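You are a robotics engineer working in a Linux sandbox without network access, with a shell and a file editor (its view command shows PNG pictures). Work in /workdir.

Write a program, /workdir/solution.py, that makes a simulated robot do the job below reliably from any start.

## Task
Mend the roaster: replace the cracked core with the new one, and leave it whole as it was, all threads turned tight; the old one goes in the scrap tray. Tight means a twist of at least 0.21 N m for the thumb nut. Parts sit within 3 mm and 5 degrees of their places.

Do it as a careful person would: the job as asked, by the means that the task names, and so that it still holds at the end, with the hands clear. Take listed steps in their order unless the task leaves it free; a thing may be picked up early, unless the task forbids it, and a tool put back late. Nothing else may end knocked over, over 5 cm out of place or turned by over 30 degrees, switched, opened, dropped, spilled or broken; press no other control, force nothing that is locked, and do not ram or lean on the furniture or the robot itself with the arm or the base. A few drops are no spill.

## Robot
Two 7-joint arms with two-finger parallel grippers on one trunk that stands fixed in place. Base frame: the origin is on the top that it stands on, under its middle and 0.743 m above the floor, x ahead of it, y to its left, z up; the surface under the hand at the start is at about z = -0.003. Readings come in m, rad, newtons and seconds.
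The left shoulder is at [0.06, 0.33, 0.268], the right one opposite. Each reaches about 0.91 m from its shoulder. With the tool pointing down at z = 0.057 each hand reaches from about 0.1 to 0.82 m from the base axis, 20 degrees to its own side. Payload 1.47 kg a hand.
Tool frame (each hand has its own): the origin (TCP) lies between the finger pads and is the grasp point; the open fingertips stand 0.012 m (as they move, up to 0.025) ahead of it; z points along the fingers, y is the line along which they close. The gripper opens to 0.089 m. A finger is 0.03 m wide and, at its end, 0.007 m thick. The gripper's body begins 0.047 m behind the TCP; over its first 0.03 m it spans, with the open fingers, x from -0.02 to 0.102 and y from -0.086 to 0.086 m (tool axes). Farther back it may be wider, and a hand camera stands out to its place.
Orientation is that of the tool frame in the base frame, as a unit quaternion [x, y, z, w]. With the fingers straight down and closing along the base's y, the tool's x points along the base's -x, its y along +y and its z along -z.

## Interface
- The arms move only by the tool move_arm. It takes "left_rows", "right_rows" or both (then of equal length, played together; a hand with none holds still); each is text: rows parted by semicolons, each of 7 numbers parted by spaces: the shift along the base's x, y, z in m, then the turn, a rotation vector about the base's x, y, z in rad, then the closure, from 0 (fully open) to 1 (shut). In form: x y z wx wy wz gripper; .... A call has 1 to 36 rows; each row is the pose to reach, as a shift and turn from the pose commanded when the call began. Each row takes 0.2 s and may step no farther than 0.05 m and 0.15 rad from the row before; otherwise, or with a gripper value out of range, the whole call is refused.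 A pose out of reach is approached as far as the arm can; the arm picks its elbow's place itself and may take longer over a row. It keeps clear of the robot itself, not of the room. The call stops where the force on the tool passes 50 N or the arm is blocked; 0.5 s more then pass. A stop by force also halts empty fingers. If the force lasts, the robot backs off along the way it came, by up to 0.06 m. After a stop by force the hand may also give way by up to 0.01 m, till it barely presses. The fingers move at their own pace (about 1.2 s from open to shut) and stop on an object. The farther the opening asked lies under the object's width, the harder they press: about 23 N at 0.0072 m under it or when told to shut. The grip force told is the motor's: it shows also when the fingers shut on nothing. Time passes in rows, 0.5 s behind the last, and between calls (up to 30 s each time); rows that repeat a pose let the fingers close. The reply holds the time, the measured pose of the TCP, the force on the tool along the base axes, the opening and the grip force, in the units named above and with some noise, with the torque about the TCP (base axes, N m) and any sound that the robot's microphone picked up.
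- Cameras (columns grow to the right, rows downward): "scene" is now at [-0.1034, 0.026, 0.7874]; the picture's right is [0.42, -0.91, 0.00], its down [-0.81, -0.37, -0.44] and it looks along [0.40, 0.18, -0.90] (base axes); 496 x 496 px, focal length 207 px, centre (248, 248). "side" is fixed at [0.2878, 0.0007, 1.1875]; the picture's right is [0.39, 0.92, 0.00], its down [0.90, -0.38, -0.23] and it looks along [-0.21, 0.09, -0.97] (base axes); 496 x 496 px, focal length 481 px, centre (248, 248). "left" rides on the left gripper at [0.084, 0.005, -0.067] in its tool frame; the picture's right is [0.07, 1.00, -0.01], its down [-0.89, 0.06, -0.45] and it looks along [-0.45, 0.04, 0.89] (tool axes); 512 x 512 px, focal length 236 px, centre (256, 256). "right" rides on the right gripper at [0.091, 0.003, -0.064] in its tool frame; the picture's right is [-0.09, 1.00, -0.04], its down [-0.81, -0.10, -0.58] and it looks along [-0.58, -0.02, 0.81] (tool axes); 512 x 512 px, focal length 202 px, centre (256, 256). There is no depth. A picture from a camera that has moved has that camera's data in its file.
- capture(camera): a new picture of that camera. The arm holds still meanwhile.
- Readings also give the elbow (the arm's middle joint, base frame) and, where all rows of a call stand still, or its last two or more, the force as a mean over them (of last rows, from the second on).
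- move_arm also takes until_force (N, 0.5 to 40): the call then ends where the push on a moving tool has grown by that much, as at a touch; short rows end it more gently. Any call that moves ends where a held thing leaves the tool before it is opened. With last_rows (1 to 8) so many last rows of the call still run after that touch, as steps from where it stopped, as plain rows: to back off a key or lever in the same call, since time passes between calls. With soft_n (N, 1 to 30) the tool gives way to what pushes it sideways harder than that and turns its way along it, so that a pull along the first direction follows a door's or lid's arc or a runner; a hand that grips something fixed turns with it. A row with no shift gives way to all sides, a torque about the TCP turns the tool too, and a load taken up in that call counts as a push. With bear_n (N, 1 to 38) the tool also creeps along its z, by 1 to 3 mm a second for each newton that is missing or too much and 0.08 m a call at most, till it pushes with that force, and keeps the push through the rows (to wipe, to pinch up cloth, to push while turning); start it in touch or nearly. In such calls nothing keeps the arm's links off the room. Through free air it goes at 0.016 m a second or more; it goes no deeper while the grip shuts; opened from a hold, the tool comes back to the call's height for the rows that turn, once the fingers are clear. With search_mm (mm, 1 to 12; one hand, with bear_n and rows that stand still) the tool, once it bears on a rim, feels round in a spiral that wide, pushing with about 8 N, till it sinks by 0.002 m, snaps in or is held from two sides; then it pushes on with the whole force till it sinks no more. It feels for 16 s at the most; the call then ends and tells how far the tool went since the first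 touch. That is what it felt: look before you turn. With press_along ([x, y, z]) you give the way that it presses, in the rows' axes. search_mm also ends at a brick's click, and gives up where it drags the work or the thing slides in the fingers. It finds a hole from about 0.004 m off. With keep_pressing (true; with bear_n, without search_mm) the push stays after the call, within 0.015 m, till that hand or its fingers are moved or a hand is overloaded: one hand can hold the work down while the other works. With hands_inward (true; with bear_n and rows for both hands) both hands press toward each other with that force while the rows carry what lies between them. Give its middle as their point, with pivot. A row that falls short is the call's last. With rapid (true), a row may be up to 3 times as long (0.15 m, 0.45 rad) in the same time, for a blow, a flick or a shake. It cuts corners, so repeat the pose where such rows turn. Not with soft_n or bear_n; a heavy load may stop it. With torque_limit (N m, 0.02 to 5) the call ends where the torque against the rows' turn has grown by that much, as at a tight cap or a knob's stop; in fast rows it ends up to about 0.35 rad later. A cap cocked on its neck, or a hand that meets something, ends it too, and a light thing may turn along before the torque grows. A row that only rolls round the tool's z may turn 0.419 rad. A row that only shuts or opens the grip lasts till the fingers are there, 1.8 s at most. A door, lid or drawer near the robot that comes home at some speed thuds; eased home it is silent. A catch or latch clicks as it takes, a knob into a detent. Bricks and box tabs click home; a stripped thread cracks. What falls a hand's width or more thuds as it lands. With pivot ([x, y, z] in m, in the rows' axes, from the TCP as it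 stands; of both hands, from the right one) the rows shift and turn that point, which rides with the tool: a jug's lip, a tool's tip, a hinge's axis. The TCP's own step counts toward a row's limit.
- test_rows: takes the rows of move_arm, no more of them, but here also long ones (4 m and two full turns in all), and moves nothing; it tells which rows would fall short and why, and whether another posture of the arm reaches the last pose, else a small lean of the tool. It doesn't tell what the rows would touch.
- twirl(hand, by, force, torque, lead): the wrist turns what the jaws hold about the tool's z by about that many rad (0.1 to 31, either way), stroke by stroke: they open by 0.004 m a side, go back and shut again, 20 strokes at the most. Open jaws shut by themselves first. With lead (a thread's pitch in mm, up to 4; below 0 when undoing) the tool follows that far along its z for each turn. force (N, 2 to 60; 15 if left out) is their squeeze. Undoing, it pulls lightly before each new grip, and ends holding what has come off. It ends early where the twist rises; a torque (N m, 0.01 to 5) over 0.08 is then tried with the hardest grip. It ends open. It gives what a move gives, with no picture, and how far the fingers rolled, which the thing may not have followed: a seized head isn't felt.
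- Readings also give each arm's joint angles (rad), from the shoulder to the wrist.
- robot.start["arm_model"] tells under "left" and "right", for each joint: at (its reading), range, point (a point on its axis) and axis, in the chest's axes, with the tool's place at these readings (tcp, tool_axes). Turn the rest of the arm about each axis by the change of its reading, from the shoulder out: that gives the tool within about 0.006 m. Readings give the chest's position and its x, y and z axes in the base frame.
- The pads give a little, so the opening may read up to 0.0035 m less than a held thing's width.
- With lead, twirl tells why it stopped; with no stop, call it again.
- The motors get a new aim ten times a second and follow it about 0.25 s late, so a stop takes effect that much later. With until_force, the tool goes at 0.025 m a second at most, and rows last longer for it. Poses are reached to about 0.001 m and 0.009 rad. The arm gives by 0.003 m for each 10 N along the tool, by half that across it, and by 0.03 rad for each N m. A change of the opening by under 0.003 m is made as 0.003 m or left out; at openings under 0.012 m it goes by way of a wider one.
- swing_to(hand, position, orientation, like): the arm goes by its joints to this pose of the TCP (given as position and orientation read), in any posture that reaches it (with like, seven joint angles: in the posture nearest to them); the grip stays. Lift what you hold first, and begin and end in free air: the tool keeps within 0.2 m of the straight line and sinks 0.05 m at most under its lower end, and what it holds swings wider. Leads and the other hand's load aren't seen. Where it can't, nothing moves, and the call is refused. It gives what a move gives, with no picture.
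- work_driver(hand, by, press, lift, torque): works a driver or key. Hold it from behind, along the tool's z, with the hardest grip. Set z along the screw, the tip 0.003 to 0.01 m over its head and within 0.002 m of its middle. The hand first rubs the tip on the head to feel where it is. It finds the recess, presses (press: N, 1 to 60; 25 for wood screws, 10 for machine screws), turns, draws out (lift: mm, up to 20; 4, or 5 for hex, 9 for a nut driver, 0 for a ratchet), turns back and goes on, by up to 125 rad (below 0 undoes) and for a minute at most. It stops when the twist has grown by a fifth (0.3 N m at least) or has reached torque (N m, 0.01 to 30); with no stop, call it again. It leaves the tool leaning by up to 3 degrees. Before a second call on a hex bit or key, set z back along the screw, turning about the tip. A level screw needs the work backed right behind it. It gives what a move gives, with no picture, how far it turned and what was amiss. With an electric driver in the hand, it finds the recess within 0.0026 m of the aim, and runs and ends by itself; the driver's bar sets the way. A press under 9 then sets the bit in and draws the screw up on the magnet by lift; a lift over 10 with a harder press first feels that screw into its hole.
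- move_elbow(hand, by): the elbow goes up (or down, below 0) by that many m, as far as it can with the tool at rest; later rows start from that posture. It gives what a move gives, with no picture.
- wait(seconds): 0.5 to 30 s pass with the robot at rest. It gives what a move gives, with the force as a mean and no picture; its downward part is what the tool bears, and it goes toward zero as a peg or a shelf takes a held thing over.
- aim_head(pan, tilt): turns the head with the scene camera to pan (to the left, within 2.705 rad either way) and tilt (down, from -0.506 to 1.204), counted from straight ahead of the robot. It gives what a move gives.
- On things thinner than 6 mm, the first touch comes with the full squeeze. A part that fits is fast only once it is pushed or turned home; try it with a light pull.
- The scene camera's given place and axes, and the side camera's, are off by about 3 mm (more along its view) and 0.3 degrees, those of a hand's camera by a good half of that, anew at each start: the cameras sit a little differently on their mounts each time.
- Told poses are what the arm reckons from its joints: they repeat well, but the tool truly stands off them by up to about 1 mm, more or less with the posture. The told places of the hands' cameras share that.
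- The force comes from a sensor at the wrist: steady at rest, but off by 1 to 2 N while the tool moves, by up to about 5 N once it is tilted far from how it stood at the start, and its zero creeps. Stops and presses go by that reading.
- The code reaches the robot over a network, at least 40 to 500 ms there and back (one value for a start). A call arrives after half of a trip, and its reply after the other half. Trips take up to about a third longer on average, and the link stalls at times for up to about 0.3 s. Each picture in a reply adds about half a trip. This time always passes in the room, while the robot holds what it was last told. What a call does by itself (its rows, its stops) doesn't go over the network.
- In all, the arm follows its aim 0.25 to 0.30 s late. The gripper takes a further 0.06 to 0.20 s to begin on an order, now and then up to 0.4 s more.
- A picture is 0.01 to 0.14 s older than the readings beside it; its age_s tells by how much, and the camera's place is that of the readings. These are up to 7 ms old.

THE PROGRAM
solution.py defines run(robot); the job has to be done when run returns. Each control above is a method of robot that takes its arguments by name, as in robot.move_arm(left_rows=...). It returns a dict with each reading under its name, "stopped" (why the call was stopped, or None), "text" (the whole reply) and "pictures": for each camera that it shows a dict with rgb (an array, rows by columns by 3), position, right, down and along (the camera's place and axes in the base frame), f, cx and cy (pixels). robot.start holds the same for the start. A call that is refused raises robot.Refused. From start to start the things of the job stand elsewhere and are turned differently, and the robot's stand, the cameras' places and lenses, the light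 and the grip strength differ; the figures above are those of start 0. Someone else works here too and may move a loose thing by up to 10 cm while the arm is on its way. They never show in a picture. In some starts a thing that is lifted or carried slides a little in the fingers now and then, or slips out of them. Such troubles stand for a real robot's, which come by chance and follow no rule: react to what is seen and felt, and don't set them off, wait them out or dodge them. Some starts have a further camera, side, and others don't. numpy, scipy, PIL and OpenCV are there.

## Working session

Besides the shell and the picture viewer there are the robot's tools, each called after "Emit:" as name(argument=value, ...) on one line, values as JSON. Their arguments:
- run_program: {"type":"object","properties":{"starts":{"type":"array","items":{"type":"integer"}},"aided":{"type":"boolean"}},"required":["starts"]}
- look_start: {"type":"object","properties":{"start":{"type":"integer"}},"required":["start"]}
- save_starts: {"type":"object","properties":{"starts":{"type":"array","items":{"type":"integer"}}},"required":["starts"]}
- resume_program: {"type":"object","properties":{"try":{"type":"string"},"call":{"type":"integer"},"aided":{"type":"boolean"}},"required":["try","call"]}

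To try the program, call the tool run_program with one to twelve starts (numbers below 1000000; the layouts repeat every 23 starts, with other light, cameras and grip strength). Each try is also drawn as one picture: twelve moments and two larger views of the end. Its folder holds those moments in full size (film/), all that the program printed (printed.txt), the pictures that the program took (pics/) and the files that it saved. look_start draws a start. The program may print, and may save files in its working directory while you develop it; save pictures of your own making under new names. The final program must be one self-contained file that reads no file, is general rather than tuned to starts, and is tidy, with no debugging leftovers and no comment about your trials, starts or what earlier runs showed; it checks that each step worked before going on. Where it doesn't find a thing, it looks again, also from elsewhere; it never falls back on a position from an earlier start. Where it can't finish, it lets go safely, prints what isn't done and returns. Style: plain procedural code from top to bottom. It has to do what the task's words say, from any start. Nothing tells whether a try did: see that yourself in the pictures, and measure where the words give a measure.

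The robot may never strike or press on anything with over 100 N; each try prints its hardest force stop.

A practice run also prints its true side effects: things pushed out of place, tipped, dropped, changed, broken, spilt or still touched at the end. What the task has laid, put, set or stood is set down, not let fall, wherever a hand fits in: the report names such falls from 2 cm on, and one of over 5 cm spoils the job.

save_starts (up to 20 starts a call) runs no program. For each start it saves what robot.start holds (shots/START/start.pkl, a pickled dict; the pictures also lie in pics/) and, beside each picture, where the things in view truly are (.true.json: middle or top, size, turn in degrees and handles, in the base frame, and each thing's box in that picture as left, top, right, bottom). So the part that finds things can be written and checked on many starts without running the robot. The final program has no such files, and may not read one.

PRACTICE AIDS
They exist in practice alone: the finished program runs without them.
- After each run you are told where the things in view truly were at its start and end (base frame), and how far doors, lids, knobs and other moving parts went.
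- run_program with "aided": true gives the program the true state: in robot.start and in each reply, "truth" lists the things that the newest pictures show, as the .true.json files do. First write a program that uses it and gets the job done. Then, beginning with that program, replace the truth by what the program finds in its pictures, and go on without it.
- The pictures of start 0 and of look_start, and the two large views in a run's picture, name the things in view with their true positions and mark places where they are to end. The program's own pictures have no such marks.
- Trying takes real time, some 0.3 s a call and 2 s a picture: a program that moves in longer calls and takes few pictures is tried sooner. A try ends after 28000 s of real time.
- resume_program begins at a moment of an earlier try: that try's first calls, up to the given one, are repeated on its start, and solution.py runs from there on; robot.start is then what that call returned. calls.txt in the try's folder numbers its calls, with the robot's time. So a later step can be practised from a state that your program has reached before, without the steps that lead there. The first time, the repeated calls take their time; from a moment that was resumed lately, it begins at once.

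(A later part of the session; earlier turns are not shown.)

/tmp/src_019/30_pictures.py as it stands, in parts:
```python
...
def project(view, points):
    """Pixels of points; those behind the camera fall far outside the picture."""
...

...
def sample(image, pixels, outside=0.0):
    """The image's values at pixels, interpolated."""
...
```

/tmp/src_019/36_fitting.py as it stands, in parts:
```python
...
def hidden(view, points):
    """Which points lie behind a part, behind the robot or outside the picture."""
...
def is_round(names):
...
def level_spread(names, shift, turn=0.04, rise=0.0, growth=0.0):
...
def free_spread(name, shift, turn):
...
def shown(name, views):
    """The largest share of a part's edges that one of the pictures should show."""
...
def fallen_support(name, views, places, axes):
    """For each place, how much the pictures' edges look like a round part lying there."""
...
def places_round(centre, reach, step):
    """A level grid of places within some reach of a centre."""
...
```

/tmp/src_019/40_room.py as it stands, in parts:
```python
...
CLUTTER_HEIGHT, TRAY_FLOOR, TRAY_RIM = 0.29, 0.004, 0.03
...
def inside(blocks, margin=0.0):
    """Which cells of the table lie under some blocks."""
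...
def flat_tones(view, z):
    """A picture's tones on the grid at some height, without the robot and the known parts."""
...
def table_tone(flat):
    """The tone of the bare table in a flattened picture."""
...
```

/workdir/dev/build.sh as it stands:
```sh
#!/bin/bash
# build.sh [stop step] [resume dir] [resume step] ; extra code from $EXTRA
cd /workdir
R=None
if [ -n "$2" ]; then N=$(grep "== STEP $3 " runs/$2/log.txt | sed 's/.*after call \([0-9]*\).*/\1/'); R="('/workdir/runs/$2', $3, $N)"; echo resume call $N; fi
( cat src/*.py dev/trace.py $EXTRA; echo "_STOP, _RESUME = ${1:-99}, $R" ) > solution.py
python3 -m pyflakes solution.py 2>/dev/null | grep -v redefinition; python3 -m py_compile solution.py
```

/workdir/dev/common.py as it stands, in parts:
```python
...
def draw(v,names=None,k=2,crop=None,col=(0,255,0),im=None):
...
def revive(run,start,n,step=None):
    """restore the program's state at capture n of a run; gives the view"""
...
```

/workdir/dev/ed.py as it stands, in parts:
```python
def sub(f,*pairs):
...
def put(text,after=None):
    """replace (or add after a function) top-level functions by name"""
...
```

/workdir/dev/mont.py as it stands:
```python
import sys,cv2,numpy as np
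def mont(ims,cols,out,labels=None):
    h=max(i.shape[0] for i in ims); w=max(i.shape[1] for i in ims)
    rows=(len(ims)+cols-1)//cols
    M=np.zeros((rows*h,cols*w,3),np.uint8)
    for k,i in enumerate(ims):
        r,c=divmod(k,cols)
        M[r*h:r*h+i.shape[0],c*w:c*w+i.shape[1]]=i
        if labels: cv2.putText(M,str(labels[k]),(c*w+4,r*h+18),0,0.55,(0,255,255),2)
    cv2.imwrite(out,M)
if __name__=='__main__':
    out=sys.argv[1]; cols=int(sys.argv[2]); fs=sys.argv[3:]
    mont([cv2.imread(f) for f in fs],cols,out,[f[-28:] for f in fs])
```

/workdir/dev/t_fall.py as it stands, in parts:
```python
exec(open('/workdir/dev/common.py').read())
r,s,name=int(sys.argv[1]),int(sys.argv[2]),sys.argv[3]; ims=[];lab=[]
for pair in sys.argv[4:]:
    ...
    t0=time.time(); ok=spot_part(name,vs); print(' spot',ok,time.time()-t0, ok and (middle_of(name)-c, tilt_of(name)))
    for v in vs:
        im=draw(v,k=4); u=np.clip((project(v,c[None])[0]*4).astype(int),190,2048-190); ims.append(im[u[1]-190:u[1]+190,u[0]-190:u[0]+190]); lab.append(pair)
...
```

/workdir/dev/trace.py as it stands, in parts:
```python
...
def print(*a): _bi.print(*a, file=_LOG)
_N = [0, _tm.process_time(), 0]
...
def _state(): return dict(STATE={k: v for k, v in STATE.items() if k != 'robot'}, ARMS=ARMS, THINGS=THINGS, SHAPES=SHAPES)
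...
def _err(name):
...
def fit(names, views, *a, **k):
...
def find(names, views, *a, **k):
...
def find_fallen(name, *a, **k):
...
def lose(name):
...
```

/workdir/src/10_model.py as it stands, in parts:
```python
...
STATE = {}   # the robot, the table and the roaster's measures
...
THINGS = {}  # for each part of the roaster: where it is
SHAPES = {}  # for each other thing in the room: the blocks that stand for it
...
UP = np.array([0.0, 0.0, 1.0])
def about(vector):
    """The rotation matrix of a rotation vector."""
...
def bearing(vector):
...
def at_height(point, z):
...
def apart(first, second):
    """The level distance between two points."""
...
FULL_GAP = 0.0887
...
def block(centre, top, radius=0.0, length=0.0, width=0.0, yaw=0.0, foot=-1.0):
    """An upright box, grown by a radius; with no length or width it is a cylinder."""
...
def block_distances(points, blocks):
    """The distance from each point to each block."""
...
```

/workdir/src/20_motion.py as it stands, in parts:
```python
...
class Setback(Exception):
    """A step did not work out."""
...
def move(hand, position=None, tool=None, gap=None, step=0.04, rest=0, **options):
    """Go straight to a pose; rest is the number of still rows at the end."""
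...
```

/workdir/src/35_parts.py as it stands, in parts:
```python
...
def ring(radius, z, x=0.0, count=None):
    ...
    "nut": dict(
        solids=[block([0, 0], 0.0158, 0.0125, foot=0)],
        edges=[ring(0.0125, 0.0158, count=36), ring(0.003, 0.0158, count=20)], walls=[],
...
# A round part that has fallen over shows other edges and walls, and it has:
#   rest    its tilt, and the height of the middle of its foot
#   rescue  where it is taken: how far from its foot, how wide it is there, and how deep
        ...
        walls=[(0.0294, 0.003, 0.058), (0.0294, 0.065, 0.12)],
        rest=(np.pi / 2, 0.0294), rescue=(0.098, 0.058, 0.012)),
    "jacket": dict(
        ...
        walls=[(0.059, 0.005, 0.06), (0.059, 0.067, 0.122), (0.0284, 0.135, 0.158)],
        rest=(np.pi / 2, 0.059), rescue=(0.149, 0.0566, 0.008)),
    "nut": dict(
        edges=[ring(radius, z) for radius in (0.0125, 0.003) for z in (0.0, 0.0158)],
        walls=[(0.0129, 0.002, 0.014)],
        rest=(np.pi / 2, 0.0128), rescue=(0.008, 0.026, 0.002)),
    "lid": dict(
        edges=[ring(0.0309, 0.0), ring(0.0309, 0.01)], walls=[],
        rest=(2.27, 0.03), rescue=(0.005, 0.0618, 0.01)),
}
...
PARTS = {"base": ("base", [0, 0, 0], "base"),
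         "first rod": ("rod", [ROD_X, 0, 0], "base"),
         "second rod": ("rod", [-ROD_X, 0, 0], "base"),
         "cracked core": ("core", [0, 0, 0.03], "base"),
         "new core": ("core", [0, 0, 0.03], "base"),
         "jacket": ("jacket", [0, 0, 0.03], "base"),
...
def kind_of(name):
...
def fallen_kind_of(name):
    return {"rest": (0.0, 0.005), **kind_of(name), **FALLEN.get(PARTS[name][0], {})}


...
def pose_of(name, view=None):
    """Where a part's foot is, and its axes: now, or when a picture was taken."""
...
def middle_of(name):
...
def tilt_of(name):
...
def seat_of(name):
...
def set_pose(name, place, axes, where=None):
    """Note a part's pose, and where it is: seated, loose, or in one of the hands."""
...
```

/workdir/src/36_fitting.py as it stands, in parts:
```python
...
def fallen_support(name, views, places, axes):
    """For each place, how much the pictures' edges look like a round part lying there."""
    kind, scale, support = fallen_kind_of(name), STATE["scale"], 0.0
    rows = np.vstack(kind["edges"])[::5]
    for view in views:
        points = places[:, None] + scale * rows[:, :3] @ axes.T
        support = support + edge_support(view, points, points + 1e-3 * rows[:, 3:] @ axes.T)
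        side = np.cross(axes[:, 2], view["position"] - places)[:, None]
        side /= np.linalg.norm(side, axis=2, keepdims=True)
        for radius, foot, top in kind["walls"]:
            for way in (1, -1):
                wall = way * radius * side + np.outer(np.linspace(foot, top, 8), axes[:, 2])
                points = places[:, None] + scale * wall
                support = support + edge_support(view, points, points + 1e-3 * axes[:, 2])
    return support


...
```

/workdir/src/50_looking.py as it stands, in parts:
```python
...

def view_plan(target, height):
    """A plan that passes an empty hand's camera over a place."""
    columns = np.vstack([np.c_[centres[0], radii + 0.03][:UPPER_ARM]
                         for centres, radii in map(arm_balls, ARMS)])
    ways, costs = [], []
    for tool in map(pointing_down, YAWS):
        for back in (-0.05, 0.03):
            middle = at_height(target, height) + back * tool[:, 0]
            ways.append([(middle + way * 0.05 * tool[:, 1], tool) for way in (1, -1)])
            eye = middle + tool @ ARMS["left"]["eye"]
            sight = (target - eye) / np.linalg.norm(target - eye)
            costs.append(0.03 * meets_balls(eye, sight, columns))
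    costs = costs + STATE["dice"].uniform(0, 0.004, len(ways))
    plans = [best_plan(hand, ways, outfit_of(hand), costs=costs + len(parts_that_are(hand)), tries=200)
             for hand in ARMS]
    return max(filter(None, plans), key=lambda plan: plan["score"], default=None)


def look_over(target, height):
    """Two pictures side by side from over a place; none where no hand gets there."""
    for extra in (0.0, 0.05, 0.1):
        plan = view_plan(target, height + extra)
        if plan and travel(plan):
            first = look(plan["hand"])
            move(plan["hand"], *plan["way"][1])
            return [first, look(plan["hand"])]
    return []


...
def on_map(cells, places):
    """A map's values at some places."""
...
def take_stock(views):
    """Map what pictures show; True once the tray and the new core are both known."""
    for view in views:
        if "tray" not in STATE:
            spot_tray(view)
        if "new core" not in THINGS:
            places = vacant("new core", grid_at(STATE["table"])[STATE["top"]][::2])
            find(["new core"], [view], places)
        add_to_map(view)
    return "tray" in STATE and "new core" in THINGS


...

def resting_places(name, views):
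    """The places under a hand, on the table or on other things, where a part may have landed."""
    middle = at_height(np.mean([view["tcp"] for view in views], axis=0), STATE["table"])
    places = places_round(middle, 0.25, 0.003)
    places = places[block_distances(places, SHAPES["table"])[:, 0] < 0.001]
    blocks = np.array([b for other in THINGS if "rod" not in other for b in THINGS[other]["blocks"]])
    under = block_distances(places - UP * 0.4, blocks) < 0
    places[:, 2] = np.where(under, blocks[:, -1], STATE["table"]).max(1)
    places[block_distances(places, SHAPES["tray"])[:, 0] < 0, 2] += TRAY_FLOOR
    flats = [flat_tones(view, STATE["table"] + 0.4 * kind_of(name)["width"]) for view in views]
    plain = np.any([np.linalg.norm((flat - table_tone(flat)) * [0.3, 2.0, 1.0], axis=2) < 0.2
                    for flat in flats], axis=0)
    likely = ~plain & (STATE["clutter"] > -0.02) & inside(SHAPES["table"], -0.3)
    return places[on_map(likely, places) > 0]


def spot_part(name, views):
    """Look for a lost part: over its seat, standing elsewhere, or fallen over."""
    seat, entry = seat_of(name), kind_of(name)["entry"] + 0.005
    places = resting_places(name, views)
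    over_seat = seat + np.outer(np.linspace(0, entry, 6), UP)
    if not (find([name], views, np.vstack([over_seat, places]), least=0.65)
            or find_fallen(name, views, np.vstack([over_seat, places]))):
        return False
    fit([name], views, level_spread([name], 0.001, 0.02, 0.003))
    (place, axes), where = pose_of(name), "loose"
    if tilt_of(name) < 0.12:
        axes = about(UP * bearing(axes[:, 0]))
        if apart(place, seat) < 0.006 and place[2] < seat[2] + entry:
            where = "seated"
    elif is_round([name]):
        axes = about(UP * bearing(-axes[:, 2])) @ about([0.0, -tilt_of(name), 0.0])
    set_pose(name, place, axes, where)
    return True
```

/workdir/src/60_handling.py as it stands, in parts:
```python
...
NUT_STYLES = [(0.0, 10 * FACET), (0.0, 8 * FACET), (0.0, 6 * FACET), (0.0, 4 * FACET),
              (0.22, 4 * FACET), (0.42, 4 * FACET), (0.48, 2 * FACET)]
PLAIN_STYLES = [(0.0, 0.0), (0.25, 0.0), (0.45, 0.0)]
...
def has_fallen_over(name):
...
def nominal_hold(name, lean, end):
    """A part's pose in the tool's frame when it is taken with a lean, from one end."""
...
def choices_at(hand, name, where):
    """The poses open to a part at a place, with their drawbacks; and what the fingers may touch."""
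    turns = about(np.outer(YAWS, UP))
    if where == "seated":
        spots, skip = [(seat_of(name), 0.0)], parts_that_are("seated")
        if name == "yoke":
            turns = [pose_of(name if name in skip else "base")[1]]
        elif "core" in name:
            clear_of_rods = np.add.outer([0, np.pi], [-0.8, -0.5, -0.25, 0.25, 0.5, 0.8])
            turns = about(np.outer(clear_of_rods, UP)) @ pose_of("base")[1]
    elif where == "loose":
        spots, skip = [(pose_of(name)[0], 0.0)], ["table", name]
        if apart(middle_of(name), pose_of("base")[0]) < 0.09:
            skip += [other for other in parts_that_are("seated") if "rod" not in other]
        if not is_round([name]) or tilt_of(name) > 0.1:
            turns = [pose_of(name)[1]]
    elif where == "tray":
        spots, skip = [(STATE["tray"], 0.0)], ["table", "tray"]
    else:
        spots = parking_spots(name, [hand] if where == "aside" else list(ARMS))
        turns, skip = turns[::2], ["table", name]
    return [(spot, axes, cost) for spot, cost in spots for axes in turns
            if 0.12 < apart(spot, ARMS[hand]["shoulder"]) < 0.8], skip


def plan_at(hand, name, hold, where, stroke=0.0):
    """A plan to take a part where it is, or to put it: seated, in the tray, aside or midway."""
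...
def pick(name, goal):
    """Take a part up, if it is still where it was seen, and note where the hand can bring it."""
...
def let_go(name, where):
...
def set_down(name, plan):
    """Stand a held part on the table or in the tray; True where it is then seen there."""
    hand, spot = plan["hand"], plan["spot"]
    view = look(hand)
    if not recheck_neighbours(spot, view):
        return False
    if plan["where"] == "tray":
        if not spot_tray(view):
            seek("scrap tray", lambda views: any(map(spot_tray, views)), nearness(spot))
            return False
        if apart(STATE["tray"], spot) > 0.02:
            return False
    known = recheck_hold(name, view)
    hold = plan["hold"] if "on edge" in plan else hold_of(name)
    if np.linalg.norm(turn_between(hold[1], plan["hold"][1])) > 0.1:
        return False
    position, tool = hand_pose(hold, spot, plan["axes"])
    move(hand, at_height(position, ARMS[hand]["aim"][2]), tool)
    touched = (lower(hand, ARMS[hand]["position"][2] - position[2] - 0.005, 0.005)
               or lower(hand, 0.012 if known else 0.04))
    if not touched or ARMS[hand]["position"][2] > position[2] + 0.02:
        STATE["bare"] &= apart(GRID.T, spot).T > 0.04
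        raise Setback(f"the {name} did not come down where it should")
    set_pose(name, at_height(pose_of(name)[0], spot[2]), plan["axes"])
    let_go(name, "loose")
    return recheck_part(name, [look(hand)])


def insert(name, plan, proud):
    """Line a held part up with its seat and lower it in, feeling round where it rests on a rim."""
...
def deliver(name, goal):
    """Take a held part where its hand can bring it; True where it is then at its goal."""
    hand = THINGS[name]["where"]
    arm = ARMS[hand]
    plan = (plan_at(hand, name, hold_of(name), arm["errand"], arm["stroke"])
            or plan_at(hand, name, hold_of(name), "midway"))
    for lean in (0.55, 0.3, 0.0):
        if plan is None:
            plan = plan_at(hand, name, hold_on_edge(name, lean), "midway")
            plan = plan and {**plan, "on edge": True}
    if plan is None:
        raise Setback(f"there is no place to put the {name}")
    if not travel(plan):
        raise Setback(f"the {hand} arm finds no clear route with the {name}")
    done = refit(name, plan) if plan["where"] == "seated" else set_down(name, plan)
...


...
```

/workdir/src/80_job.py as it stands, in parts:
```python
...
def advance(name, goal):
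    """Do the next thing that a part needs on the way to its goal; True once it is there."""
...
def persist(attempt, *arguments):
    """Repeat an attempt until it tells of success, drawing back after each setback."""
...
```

View /workdir/pics/m2.png

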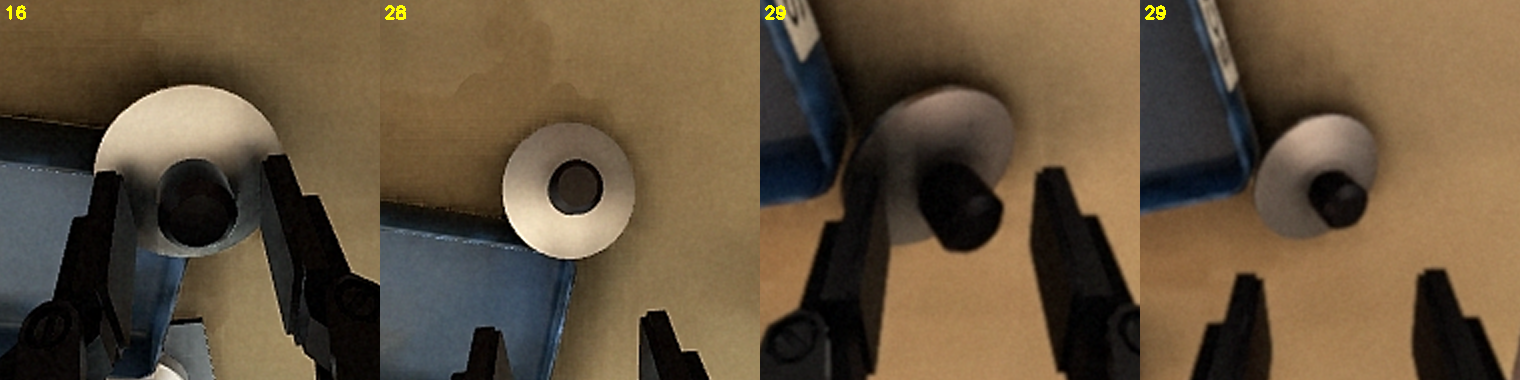

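```bash
cd /workdir && cp -r src /tmp/src_028 && cat > /tmp/e.py <<'E'
exec(open('/workdir/dev/ed.py').read())
sub('35','''        solids=[block([0, 0], 0.0158, 0.0125, foot=0)],''','''        solids=[block([0, 0], 0.0158, 0.0076, foot=0), block([0, 0], 0.0158, 0.0125, foot=0.0047)],''',
'''#   rest    its tilt, and the height of the middle of its foot''','''#   rests   the ways it can lie: its tilt, and the height of the middle of its foot''',
'rest=(np.pi / 2, 0.0294)','rests=[(np.pi / 2, 0.0294)]','rest=(np.pi / 2, 0.059)','rests=[(np.pi / 2, 0.059)]',
'''        edges=[ring(radius, z) for radius in (0.0125, 0.003) for z in (0.0, 0.0158)],
        walls=[(0.0129, 0.002, 0.014)],
        rest=(np.pi / 2, 0.0128), rescue=(0.008, 0.026, 0.002)),''','''        edges=[ring(0.0125, 0.0158), ring(0.0125, 0.0047), ring(0.0076, 0.0047), ring(0.0076, 0.0, count=24),
               ring(0.0036, 0.0), ring(0.003, 0.0158)],
        walls=[(0.0127, 0.006, 0.015)],
        rests=[(np.pi / 2, 0.0128), (np.pi, 0.0158)], rescue=(0.013, 0.026, 0.006)),''',
'rest=(2.27, 0.03)','rests=[(2.27, 0.03), (np.pi, 0.036)]','{"rest": (0.0, 0.005), ','{"rests": [(0.0, 0.005)], ')
put('''def find_fallen(name, views, places, least):
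    """Look for a part that lies aslant, on its side or upside down, at any of some places."""
    kind, scale, best = fallen_kind_of(name), STATE["scale"], THINGS.pop(name, None)
    for tilt, height in kind["rests"]:
        yaws = np.radians(np.arange(0, 360 if tilt < np.pi else 1, 6))
        turns = about(np.outer(yaws, UP)) @ about([0.0, -tilt, 0.0])
        feet = scale * (UP * height - kind["solids"][0][-1] / 2 * turns[:, :, 2] * [1, 1, 0])
        scores = np.array([fallen_support(name, views, places + foot, axes)
                           for foot, axes in zip(feet, turns)])
        for _ in range(8):
            turn, spot = np.unravel_index(scores.argmax(), scores.shape)
            alike = turns[:, :, 1] @ turns[turn, :, 1] > 0.9
            scores[np.ix_(alike, apart(places.T, places[spot]) < 0.4 * kind["width"])] = -np.inf
            set_pose(name, places[spot] + feet[turn], turns[turn], "loose")
            for shift in (0.002, 0.001):
                spread = free_spread(name, shift, 30 * shift)
                share = fit([name], views, spread, pose_of(name)[1], middle_of(name), least=0.0)
            if share >= least and shown(name, views) > 0.3:
                least, best = share, THINGS[name]
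            del THINGS[name]
    if best:
        THINGS[name] = best
''')
sub('36','''    rows = np.vstack(kind["edges"])[::5]
    for view in views:
        points =''','''    for view in views:
        toward = view["position"] - places.mean(0)
        rows = np.vstack(kind["edges"])[::2]
        trail = rows[:, :3] + np.outer([0.003, 0.006], toward @ axes / np.linalg.norm(toward))[:, None]
        rows = rows[block_distances(trail, kind["solids"]).min((0, 2)) > -0.0003]
        points =''')
put('''def resting_places(name, views):
    """The places under a hand, on the table or on other things, where a part may have landed."""
    middle = at_height(np.mean([view["tcp"] for view in views], axis=0), STATE["table"])
    places = places_round(middle, 0.25, 0.003)
    flats = [flat_tones(view, STATE["table"] + 0.4 * kind_of(name)["width"]) for view in views]
    plain = np.any([np.linalg.norm((flat - table_tone(flat)) * [0.3, 2.0, 1.0], axis=2) < 0.2
                    for flat in flats], axis=0)
    places = places[on_map(~plain & (STATE["clutter"] > -0.02) & inside(SHAPES["table"], -0.3), places) > 0]
    blocks = np.array([b for other in THINGS if "rod" not in other for b in THINGS[other]["blocks"]])
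    under = block_distances(places - UP * 0.4, blocks) < 0
    places[:, 2] = np.where(under, blocks[:, -1], STATE["table"]).max(1)
    places[block_distances(places, SHAPES["tray"])[:, 0] < 0, 2] += TRAY_FLOOR
    for other in THINGS:
        if PARTS[other][0] == PARTS[name][0]:
            places = places[apart(places.T, middle_of(other)) > 0.8 * kind_of(name)["width"]]
    over_seat = seat_of(name) + np.outer(np.linspace(0, kind_of(name)["entry"] + 0.005, 6), UP)
    unseen = np.all([hidden(view, places + UP * 0.012) for view in views], axis=0)
    return np.vstack([over_seat, places[~unseen]])


def make_out(name, views, places, least):
    """Look for a part, upright or not, at any of some places."""
    if find([name], views, places, least=least):
        least = fit([name], views, level_spread([name], 0.001, 0.02, 0.003), least=0.0) - 0.05
    if least < 0.78:
        find_fallen(name, views, places, least)
    return name in THINGS


def spot_part(name, views):
    """Look for a lost part, and then from near by for the way it lies."""
    places = resting_places(name, views)
    if not make_out(name, views, places, 0.55):
        return False
    middle, top = middle_of(name), max(b[-1] for b in THINGS[name]["blocks"])
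    views = look_over(middle, top + 0.09) or views
    del THINGS[name]
    if not make_out(name, views, places[np.argsort(apart(places.T, middle))[:300]], 0.6):
        return False
    (place, axes), seat, where = pose_of(name), seat_of(name), "loose"
    if tilt_of(name) < 0.12:
        axes = about(UP * bearing(axes[:, 0]))
        if apart(place, seat) < 0.006 and place[2] < seat[2] + kind_of(name)["entry"] + 0.005:
            where = "seated"
    elif is_round([name]):
        tilt = np.pi if tilt_of(name) > 2.9 else tilt_of(name)
        axes = about(UP * bearing(-axes[:, 2])) @ about([0.0, -tilt, 0.0])
    set_pose(name, place, axes, where)
    return True


def plans_at(name, where, way=1):
    """For the best style that serves at a place, the plans of each hand, best first."""
    styles = NUT_STYLES if "nut" in name and where == "seated" else PLAIN_STYLES
    ends = [0.0] if is_round([name]) else [0.0, np.pi]
    if has_fallen_over(name):
        styles, ends = [(slant - tilt_of(name), 0.0) for slant in (0.42, 0.22, 0.0, -0.3)], [np.pi]
    for lean, stroke in styles:
        plans = [plan_at(hand, name, nominal_hold(name, lean, end), where, way * stroke)
                 for hand in ARMS for end in ends]
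        if any(plans):
            return sorted(filter(None, plans), key=lambda plan: -plan["score"])
    raise Setback(f"no hand can get at the {name}")
''')
sub('60','''        if not is_round([name]) or tilt_of(name) > 0.1:
            turns = [pose_of(name)[1]]''','''        if tilt_of(name) > 3.0:
            turns = turns @ pose_of(name)[1]
        elif not is_round([name]) or tilt_of(name) > 0.1:
            turns = [pose_of(name)[1]]''',
'''    for lean in (0.55, 0.3, 0.0):''','''    for lean in (-1.15, -1.0, -0.85, -0.7, 0.0):''',
'''    let_go(name, "loose")
    return recheck_part''','''    let_go(name, "loose")
    if "on edge" in plan:
        lose(name)
        return False
    return recheck_part''')
E
python3 /tmp/e.py; sed -i 's/^    for v in vs:/    for v in vs[:0]:/; s/^mont.*//; s/^r,s,name/look_over=lambda *a:[]\nr,s,name/' dev/t_fall.py; python3 dev/t_fall.py 19 13 "second nut" 674,676 678,680 688,690 710,712 2>&1 | tail -20;  python3 dev/t_fall.py 19 2 "second nut" 928,930; sed -n 140,346p src/20_motion.py
```

```text
674,676 [0.265 0.019 0.009] 90 77.0 [-0.011, 0.028]
 places 2656 nearest 0.0009192388155426591 clutter [0.1013]
 spot False 7.61590576171875 False
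678,680 [0.265 0.019 0.009] 90 77.0 [-0.011, 0.028]
 places 2427 nearest 0.0010307764064046328 clutter [0.1013]
 spot False 4.529832601547241 False
688,690 [0.265 0.019 0.009] 90 77.0 [-0.011, 0.028]
 places 2554 nearest 0.0008845903006477339 clutter [0.1013]
 spot False 4.447899341583252 False
710,712 [0.265 0.019 0.009] 90 77.0 [-0.011, 0.028]
 places 2476 nearest 0.0013729530217746425 clutter [0.1013]
 spot False 4.648904085159302 False
928,930 [0.115 0.279 0.009] 90 142.0 [-0.009, 0.027]
 places 3522 nearest 0.0010049875621118043 clutter [0.215]
 spot False 5.138894319534302 False
    Gives None where none is clear.
    """
    index = np.resize(np.arange(len(ways)), max(tries, 4 * len(ways)))
    positions = np.array([[pose[0] for pose in way] for way in ways])[index]
    tools = np.array([[pose[1] for pose in way] for way in ways])[index]
    seeds = seed_postures(hand, positions[:, 0], tools[:, 0])
    seeds[:len(ways)] = ARMS[hand]["joints"]
    sweeps, reached = follow(hand, seeds, positions, tools)
    room = np.where(reached & is_easy(sweeps[:, 0]), ample, -1.0)
    for k in range(sweeps.shape[1]):
        open_ = np.flatnonzero(room > 0)
        if len(open_) == 0:
            return None
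        room[open_] = np.minimum(room[open_], slack(hand, sweeps[open_, k], outfit, skip, alone=True))
    journey = joint_distance(ARMS[hand]["joints"], sweeps[:, 0])
    writhing = np.abs(np.diff(sweeps[:, :, :6], axis=1)).max(2).sum(1)
    twisting = (sweeps[:, 0, [2, 4]] ** 2).sum(1) + 2 * (np.abs(sweeps[:, 0, 1]) < 0.07)
    score = (room - 0.003 * journey - 0.002 * writhing - 0.001 * twisting
             - np.broadcast_to(costs, len(ways))[index])
    for dead_end in ARMS[hand]["dead ends"]:
        score -= 0.02 * (joint_distance(dead_end, sweeps[:, 0]) < 0.8)
    best = np.where(room > 0, score, -np.inf).argmax()
    if room[best] <= 0:
        return None
    return {"hand": hand, "index": index[best], "way": ways[index[best]], "sweep": sweeps[best],
            "room": room[best], "score": score[best], "outfit": outfit, "skip": skip}


def path_through(stops):
    """Postures close together along the swings from each stop to the next."""
    return np.vstack([np.linspace(first, second, int(joint_distance(first, second) / 0.035) + 3)
                      for first, second in zip(stops, stops[1:])])


def is_gentle(hand, first, second):
    """Whether a swing keeps the tool near its straight line, and a load upright."""
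    axes, origins = chain(hand, np.linspace(first, second, 9))
    tcp, lean = origins[:, 8], np.arccos(np.clip(-axes[:, 8, 2, 2], -1, 1))
    return (tcp[:, 2].min() > min(tcp[0, 2], tcp[-1, 2]) - 0.035
            and cdist(tcp, np.linspace(tcp[0], tcp[-1], 12)).min(1).max() < 0.15
            and lean.max() < max(lean[0], lean[-1]) + (0.15 if parts_that_are(hand) else 0.4))


def legs(hand, first, second):
    """The stops of the fewest gentle swings from one posture to another, or None."""
    for count in range(1, 5):
        stops = np.linspace(first, second, count + 1)
        stops[1:-1] = levelled(hand, stops[1:-1])
        if is_easy(stops[1:-1]).all() and all(is_gentle(hand, *ends) for ends in zip(stops, stops[1:])):
            return stops
    return None


def swing_is_clear(hand, first, second, outfit, alone):
    """Whether the way from one posture to another keeps its distance from everything."""
    stops = legs(hand, first, second)
    if stops is None:
        return False
    path = path_through(stops)
    steps = np.arange(len(path))
    for some in (np.r_[steps[::5], -1], steps):
        room = slack(hand, path[some], outfit, alone=alone)
        eased = np.minimum(room[0] + 0.002 * steps, room[-1] + 0.002 * steps[::-1]) - 0.004
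        wanted = np.clip(min(room[0], room[-1]) - 0.002, 0.008, SWING_MARGIN)
        if (room < np.minimum(eased, wanted)[some]).any():
            return False
    return True


def grow(hand, tree, target, allowed):
    """Add a step toward a posture to a tree of routes; gives the new route, if any."""
    route = tree[joint_distance([route[-1] for route in tree], target).argmin()]
    distance = joint_distance(route[-1], target)
    if distance > 0.7:
        target = levelled(hand, [route[-1] + (target - route[-1]) * 0.55 / distance])[0]
    if allowed(route[-1], target):
        tree.append(route + [target])
        return tree[-1]
    return None


def find_route(hand, goal, alone, patience=1200):
    """The stops on the way to a posture: by way of lifts, or else by two random trees that meet."""
    outfit, dice, ends = outfit_of(hand), STATE["dice"], np.array([ARMS[hand]["joints"], goal])
    least = np.clip(slack(hand, ends, outfit, alone=alone).min(), 0.008, SWING_MARGIN)

    def clear(first, second):
        return swing_is_clear(hand, first, second, outfit, alone)

    def allowed(first, second):
        return (is_easy(second) and slack(hand, second, outfit, alone=alone)[0] >= least
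                and clear(first, second))

    axes, origins = chain(hand, ends)
    lifts = np.outer([0.04, 0.08, 0.13, 0.19, 0.26], UP)
    trees = [[[end]] + [[end, up] for up in solve_joints(hand, [end] * 5, tcp + lifts, tool, 6)[0]
                        if allowed(end, up)]
             for end, tcp, tool in zip(ends, origins[:, 8], axes[:, 8])]
    pairs = sorted(((out, back[::-1]) for out in trees[0] for back in trees[1]),
                   key=lambda pair: route_length(pair[0] + pair[1]))
    routes = next(([out + home] for out, home in pairs if clear(out[-1], home[0])), [])
    for turn in range(0 if routes else patience):
        own, other = trees[turn % 2], trees[1 - turn % 2]
        target = own[dice.integers(len(own))][-1] + dice.uniform(0.15, 0.9) * dice.normal(size=7)
        out = back = grow(hand, own, levelled(hand, [target])[0], allowed)
        for _ in range(12):
            back = back and grow(hand, other, out[-1], allowed)
            if back and back[-1] is out[-1]:
                routes.append(shortened((out + back[-2::-1])[::1 - 2 * (turn % 2)], clear))
                break
        if routes and len(routes) + turn / 100 > 6:
            break
    if not routes:
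        return None
    best = min(routes, key=route_length)
    return [ends[0]] + [stop for pair in zip(best, best[1:]) for stop in legs(hand, *pair)[1:]]


def shortened(stops, clear):
    """A route without the stops that can be passed by."""
    route, here = [stops[0]], 0
    while here < len(stops) - 1:
        here = next(k for k in range(len(stops) - 1, here, -1)
                    if k == here + 1 or clear(stops[here], stops[k]))
        route.append(stops[here])
    return route


def route_length(stops):
    return (0.3 + joint_distance(stops[:-1], stops[1:])).sum()


def swing_along(hand, stops):
    """Swing through some postures; False where the arm strays from them."""
    for joints in stops:
        axes, origins = chain(hand, joints)
        orientation = Rotation.from_matrix(axes[0, 8]).as_quat()
        reply = call("swing_to", hand=hand, position=origins[0, 8].round(5).tolist(),
                     orientation=orientation.round(6).tolist(), like=joints.round(4).tolist())
        note_aim(hand, origins[0, 8], axes[0, 8])
        checked(hand, reply)
        if np.abs(ARMS[hand]["joints"] - joints).max() > 0.14:
            return False
    return True


def make_way(hand, postures, outfit):
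    """Take the other arm out of the space that this one needs; False where it is still in it."""
    other = OTHER[hand]
    centres, radii = arm_balls(hand, postures, outfit)
    needed = (centres[:, UPPER_ARM:].reshape(-1, 3), np.tile(radii[UPPER_ARM:], len(postures)))

    def distances(joints):
        own, own_radii = arm_balls(other, joints)
        return np.concatenate([ball_distances(own[k:k + 40, UPPER_ARM:], own_radii[UPPER_ARM:], *needed)
                               for k in range(0, len(own), 40)])

    now = ARMS[other]["joints"]
    present = distances(now)[0]
    if present > 0.045:
        return True
    near = levelled(other, now + STATE["dice"].normal(size=(400, 7)) * 0.5)
    rests = np.vstack([near[is_easy(near)], random_postures(other, 800)])
    rests[:, 6] = np.clip(now[6], -2.7, 2.7)
    room = slack(other, rests, outfit_of(other))
    usable = (room > 0.004) & (chain(other, rests)[1][:, 8, 2] > 0.22)
    rests, room = rests[usable], room[usable]
    gaps = distances(np.vstack([rests, now]))[:-1]
    score = (np.minimum(gaps, 0.07) + 0.2 * np.minimum(gaps, 0.15) + np.minimum(room, 0.025)
             - 0.012 * joint_distance(now, rests))
    score[gaps < present + 0.008] = -np.inf
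    for patience in (100, 100, 300, 300, 1200):
        if score.max(initial=-np.inf) == -np.inf:
            break
        rest = rests[score.argmax()]
        route = find_route(other, rest, False, patience)
        if route and swing_along(other, route[1:]):
            break
        score -= 0.03 * (joint_distance(rests, rest) < 0.8) * (route is None)
    return distances(ARMS[other]["joints"])[0] >= SELF_MARGIN


def travel(plan):
    """Swing to the beginning of a plan, with the other arm out of the way; False where there is no route."""
    hand, sweep = plan["hand"], plan["sweep"]
    outfit = np.vstack([outfit_of(hand), plan["outfit"]])
    for _ in range(6):
        route = find_route(hand, sweep[0], alone=True)
        if route and not make_way(hand, np.vstack([path_through(route)[::4], sweep]), outfit):
            route = make_way(hand, sweep, outfit) and find_route(hand, sweep[0], alone=False)
        if not route:
            break
        if swing_along(hand, route[1:]) or still_clear(plan):
            return True
    ARMS[hand]["dead ends"].append(sweep[0])
    return False


def still_clear(plan):
    """Whether the hand is at a plan's beginning, in a posture that serves as well."""
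    hand = plan["hand"]
    positions, tools = (np.array([part]) for part in zip(*plan["way"]))
    if np.linalg.norm(positions[0, 0] - ARMS[hand]["position"]) > 0.005:
        return False
    sweeps, reached = follow(hand, ARMS[hand]["joints"], positions, tools)
    room = slack(hand, sweeps[0], plan["outfit"], plan["skip"]).min()
    return reached[0] and room > plan["room"] / 2
```

```bash
cd /workdir && cat > /tmp/t.py <<'E'
exec(open('/workdir/dev/common.py').read())
name='second nut'; ims=[]
for s,pair in ((13,(674,676)),(13,(688,690)),(13,(710,712)),(2,(928,930))):
    vs=[revive(19,s,n) for n in pair]; THINGS.pop(name,None)
    c=np.array([t for v in vs for t in v['truth'] if t['name']=='thumb nut' and t['tilt']>20][0]['centre'])
    P=resting_places(name,vs)
    turns=about(np.outer(np.radians(np.arange(0,360,12)),UP))@about([0,-np.pi/2,0]); feet=STATE['scale']*(UP*.0128-.0079*turns[:,:,2]*[1,1,0])
    S=np.array([fallen_support(name,vs,P+f,a) for f,a in zip(feet,turns)]).max(0); near=apart(P.T,c)<.006
    print(S[near].max(),S[~near].max(),(S>S[near].max()).sum())
    find_fallen(name,vs,P[near],0.1); print(middle_of(name)-c,tilt_of(name),bearing(pose_of(name)[1][:,2]),fit([name],vs,free_spread(name,.0003,.01),least=2))
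    for v in vs:
        im=draw(v,[name],k=8); u=(project(v,c[None])[0]*8).astype(int); ims.append(im[u[1]-97:u[1]+97,u[0]-97:u[0]+97])
    # tones
    for v in vs:
        T=sample(v['tones'],project(v,c+places_round(np.zeros(3),.007,.002))); print('  nut tone',np.nanmean(T,0),'table',table_tone(flat_tones(v,STATE['table'])))
mont(ims,8,'/workdir/pics/m.png',['']*8)
E
python3 /tmp/t.py
```

```text
34.28502983373015 44.52110630006761 14
[ 0.004   0.0063 -0.005 ] 3.0727469537478216 -1.2006352167432301 0.5399564460520795
  nut tone [ 4.4728  0.3447 -1.0648] table [ 4.7415  0.1652 -0.3562]
  nut tone [ 4.4211  0.3692 -1.101 ] table [ 4.7878  0.161  -0.3527]
30.283698763798714 36.027365026454966 9
[ 0.0041  0.0015 -0.0023] 3.0958829747452583 0.12931236801408674 0.5270908298379313
  nut tone [ 4.377   0.3825 -0.9971] table [ 4.6611  0.1583 -0.2777]
  nut tone [ 4.6231  0.3194 -0.8928] table [ 4.6763  0.1595 -0.2792]
29.362631719578825 33.042314285138836 5
[0.0005 0.0013 0.0006] 1.5718413129408355 -0.20752839981974464 0.5186088835491625
  nut tone [ 4.3463  0.3707 -0.9656] table [ 4.6431  0.1578 -0.2758]
  nut tone [ 4.3365  0.405  -1.0179] table [ 4.7515  0.1559 -0.2741]
28.5681146131294 33.73888763772412 9
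[0.0013 0.0016 0.0003] 1.5242602029644141 0.9187785854051775 0.5857503295786727
  nut tone [ 3.89    0.3134 -1.2783] table [ 4.8737  0.0441 -0.3113]
  nut tone [ 4.0778  0.2704 -1.3326] table [ 4.8503  0.0441 -0.3112]
```

View /workdir/pics/m.png

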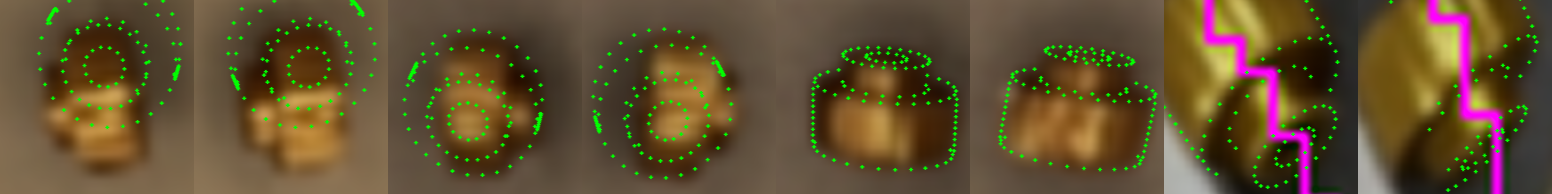

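```bash
cd /workdir && cat > /tmp/e.py <<'E'
exec(open('/workdir/dev/ed.py').read())
put('''def brass_among(views, places):
    """The one of some places where a nut's worth of brass shows most, if any does."""
    patch, yellows = places_round(UP * 0.01, 0.009, 0.003), []
    for view in views:
        blue = sample(view["tones"], project(view, places[:, None] + patch), np.nan)[..., 2]
        yellow = np.minimum(table_tone(flat_tones(view, STATE["table"]))[2] - blue, 0.7).mean(1)
        yellows.append(np.where(hidden(view, places + UP * 0.012), np.nan, yellow))
    scores = np.nan_to_num(np.fmin.reduce(yellows)) * np.where(np.isnan(yellows).any(0), 0.7, 1.0)
    return places[scores.argmax()] if scores.max() > 0.2 else None
''','resting_places')
sub('50','''    if not make_out(name, views, places, 0.55):
        return False
    middle, top = middle_of(name), max(b[-1] for b in THINGS[name]["blocks"])
''','''    if "nut" not in name:
        make_out(name, views, places, 0.55)
    elif (place := brass_among(views, places)) is not None:
        set_pose(name, place, np.eye(3), "loose")
    if name not in THINGS:
        return False
    middle, top = middle_of(name), max(b[-1] for b in THINGS[name]["blocks"])
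''','[:300]]','[:100]]')
sub('50','''def view_plan(target, height):''','''def view_plan(target, height, span):''','way * 0.05 * tool[:, 1]','way * span / 2 * tool[:, 1]',
'def look_over(target, height):','def look_over(target, height, span=0.1):','view_plan(target, height + extra)','view_plan(target, height + extra, span)',
'look_over(middle, top + 0.09)','look_over(middle, top + 0.07, 0.06)','for back in (-0.05, 0.03):','for back in (-0.5 * span, 0.3 * span):')
E
python3 /tmp/e.py; cat > /tmp/t.py <<'E'
exec(open('/workdir/dev/common.py').read())
name='second nut'
for s,pair in ((13,(674,676)),(13,(678,680)),(13,(683,685)),(13,(688,690)),(13,(699,701)),(13,(706,708)),(13,(714,716)),(2,(928,930)),(3,(846,848)),(3,(855,857))):
    vs=[revive(19,s,n) for n in pair]; THINGS.pop(name,None); t=time.time()
    print(s,pair,brass_among(vs,resting_places(name,vs)),round(time.time()-t,1))
E
python3 /tmp/t.py
cat > dev/x_drop.py <<'E'
_RNG = np.random.default_rng(_SEED)
def _drop(name, lean, height):
    persist(lambda: pick(name, 'aside') or THINGS.get(name, {}).get('where') in ARMS)
    hand = THINGS[name]['where']; arm = ARMS[hand]
    move(hand, arm['aim'] + UP * (height - 0.09), about(arm['tool'][:, 1] * lean) @ arm['aimed tool'])
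    lose(name); move(hand, gap=FULL_GAP); move(hand, arm['aim'] + UP * 0.08, about(-arm['tool'][:, 1] * lean) @ arm['aimed tool']); move(hand, gap=0.014)
def _settled(name):
    if name in THINGS and THINGS[name]['where'] == 'loose' and tilt_of(name) < 0.1: return True
    return advance(name, 'aside')
def do_step(k):
    for name, count in _DROPS:
        for i in range(count):
            print('== DROP', name, i); _pk.dump(_state(), open('step%02d.pkl' % k, 'wb')); print(f"== STEP {k} x x after call {_N[0]} t")
            try: _drop(name, _RNG.uniform(0.5, 0.85), _RNG.uniform(0.06, 0.09))
            except (Setback, KeyError) as e: print('== drop failed', e); break
            ok = persist(_settled, name); print('== RECOVERED', ok, _err(name))
            if not ok: break
    raise SystemExit
E
echo "_SEED, _DROPS = 1, [('first nut', 3), ('second nut', 3), ('lid', 3)]" > /tmp/x0.py; EXTRA="/tmp/x0.py dev/x_drop.py" dev/build.sh 99 019_start3 4
```

```text
13 (674, 676) [ 0.2659  0.0217 -0.004 ] 0.5
13 (678, 680) [ 0.2627  0.0198 -0.004 ] 0.5
13 (683, 685) [ 0.1832 -0.0184 -0.004 ] 1.2
13 (688, 690) [ 0.2657  0.0244 -0.004 ] 0.5
13 (699, 701) [ 0.265   0.0184 -0.004 ] 1.0
13 (706, 708) [ 0.2679  0.0177 -0.004 ] 0.7
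13 (714, 716) None 0.9
2 (928, 930) None 0.8
3 (846, 848) [ 0.2926  0.0259 -0.003 ] 0.5
3 (855, 857) [ 0.1927 -0.0699  0.1632] 0.7
resume call 203
```

```bash
cd /workdir && cat > /tmp/e.py <<'E'
exec(open('/workdir/dev/ed.py').read())
sub('50','''        blue = sample(view["tones"], project(view, places[:, None] + patch), np.nan)[..., 2]
        yellow = np.minimum(table_tone(flat_tones(view, STATE["table"]))[2] - blue, 0.7).mean(1)
''','''        _, red, blue = sample(view["tones"], project(view, places[:, None] + patch), np.nan).T
        yellow = table_tone(flat_tones(view, STATE["table"]))[2] - blue
        yellow = (np.minimum(yellow, 0.7) * (red < -0.75 * blue)).mean(0)
''')
E
python3 /tmp/e.py; python3 /tmp/t.py;  EXTRA="/tmp/x0.py dev/x_drop.py" dev/build.sh 99 019_start3 4
```

```text
13 (674, 676) [ 0.2659  0.0217 -0.004 ] 0.5
13 (678, 680) [ 0.2627  0.0198 -0.004 ] 0.5
13 (683, 685) [ 0.1832 -0.0184 -0.004 ] 1.2
13 (688, 690) [ 0.2657  0.0244 -0.004 ] 0.5
13 (699, 701) [ 0.265   0.0184 -0.004 ] 1.0
13 (706, 708) [ 0.2679  0.0177 -0.004 ] 0.6
13 (714, 716) None 0.9
2 (928, 930) None 0.7
3 (846, 848) [ 0.2926  0.0259 -0.003 ] 0.4
3 (855, 857) None 0.7
resume call 203
```

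Emit:
resume_program(try="019_start3", call=203, aided=true)

```text
start 3: the program ran to its end; ended at 738 s after 226 calls; force stops 0; side effects: none; picture: runs/029_start3/film.png
truly, at the start (base frame, m): roaster base middle [0.187, -0.129, 0.091], turned -65.0 degrees; new core middle [0.052, 0.123, 0.061], turned -75.0 degrees; roaster jacket middle [0.193, -0.127, 0.111], turned -65.0 degrees; clamp yoke middle [0.193, -0.127, 0.167], turned -65.0 degrees; roaster lid middle [0.193, -0.127, 0.205], turned -65.0 degrees; thumb nut middle [0.16, -0.059, 0.181], turned -65.0 degrees; thumb nut middle [0.225, -0.194, 0.181], turned -65.0 degrees; scrap tray top [0.157, -0.508, 0.001], turned -80.0 degrees; leaflet middle [0.451, -0.252, 0.122], turned -97.0 degrees; scrap tray middle [0.157, -0.508, 0.011], turned -80.0 degrees
truly, at the end (base frame, m): roaster base middle [0.187, -0.129, 0.091], turned -65.0 degrees; new core middle [0.052, 0.123, 0.061], turned -75.0 degrees; roaster jacket middle [0.193, -0.127, 0.111], turned -65.0 degrees; clamp yoke middle [0.185, 0.065, 0.003], turned -135.0 degrees; roaster lid middle [0.318, 0.229, 0.016], turned -65.0 degrees; thumb nut middle [-0.03, -0.146, 0.005], turned 37.0 degrees; thumb nut middle [0.319, -0.043, 0.005], turned -117.0 degrees; cracked core middle [0.193, -0.127, 0.091], turned -65.0 degrees; scrap tray top [0.157, -0.508, 0.001], turned -80.0 degrees; wire basket middle [0.492, 0.238, 0.061], turned -105.0 degrees; scrap tray middle [0.157, -0.508, 0.011], turned -80.0 degrees
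```

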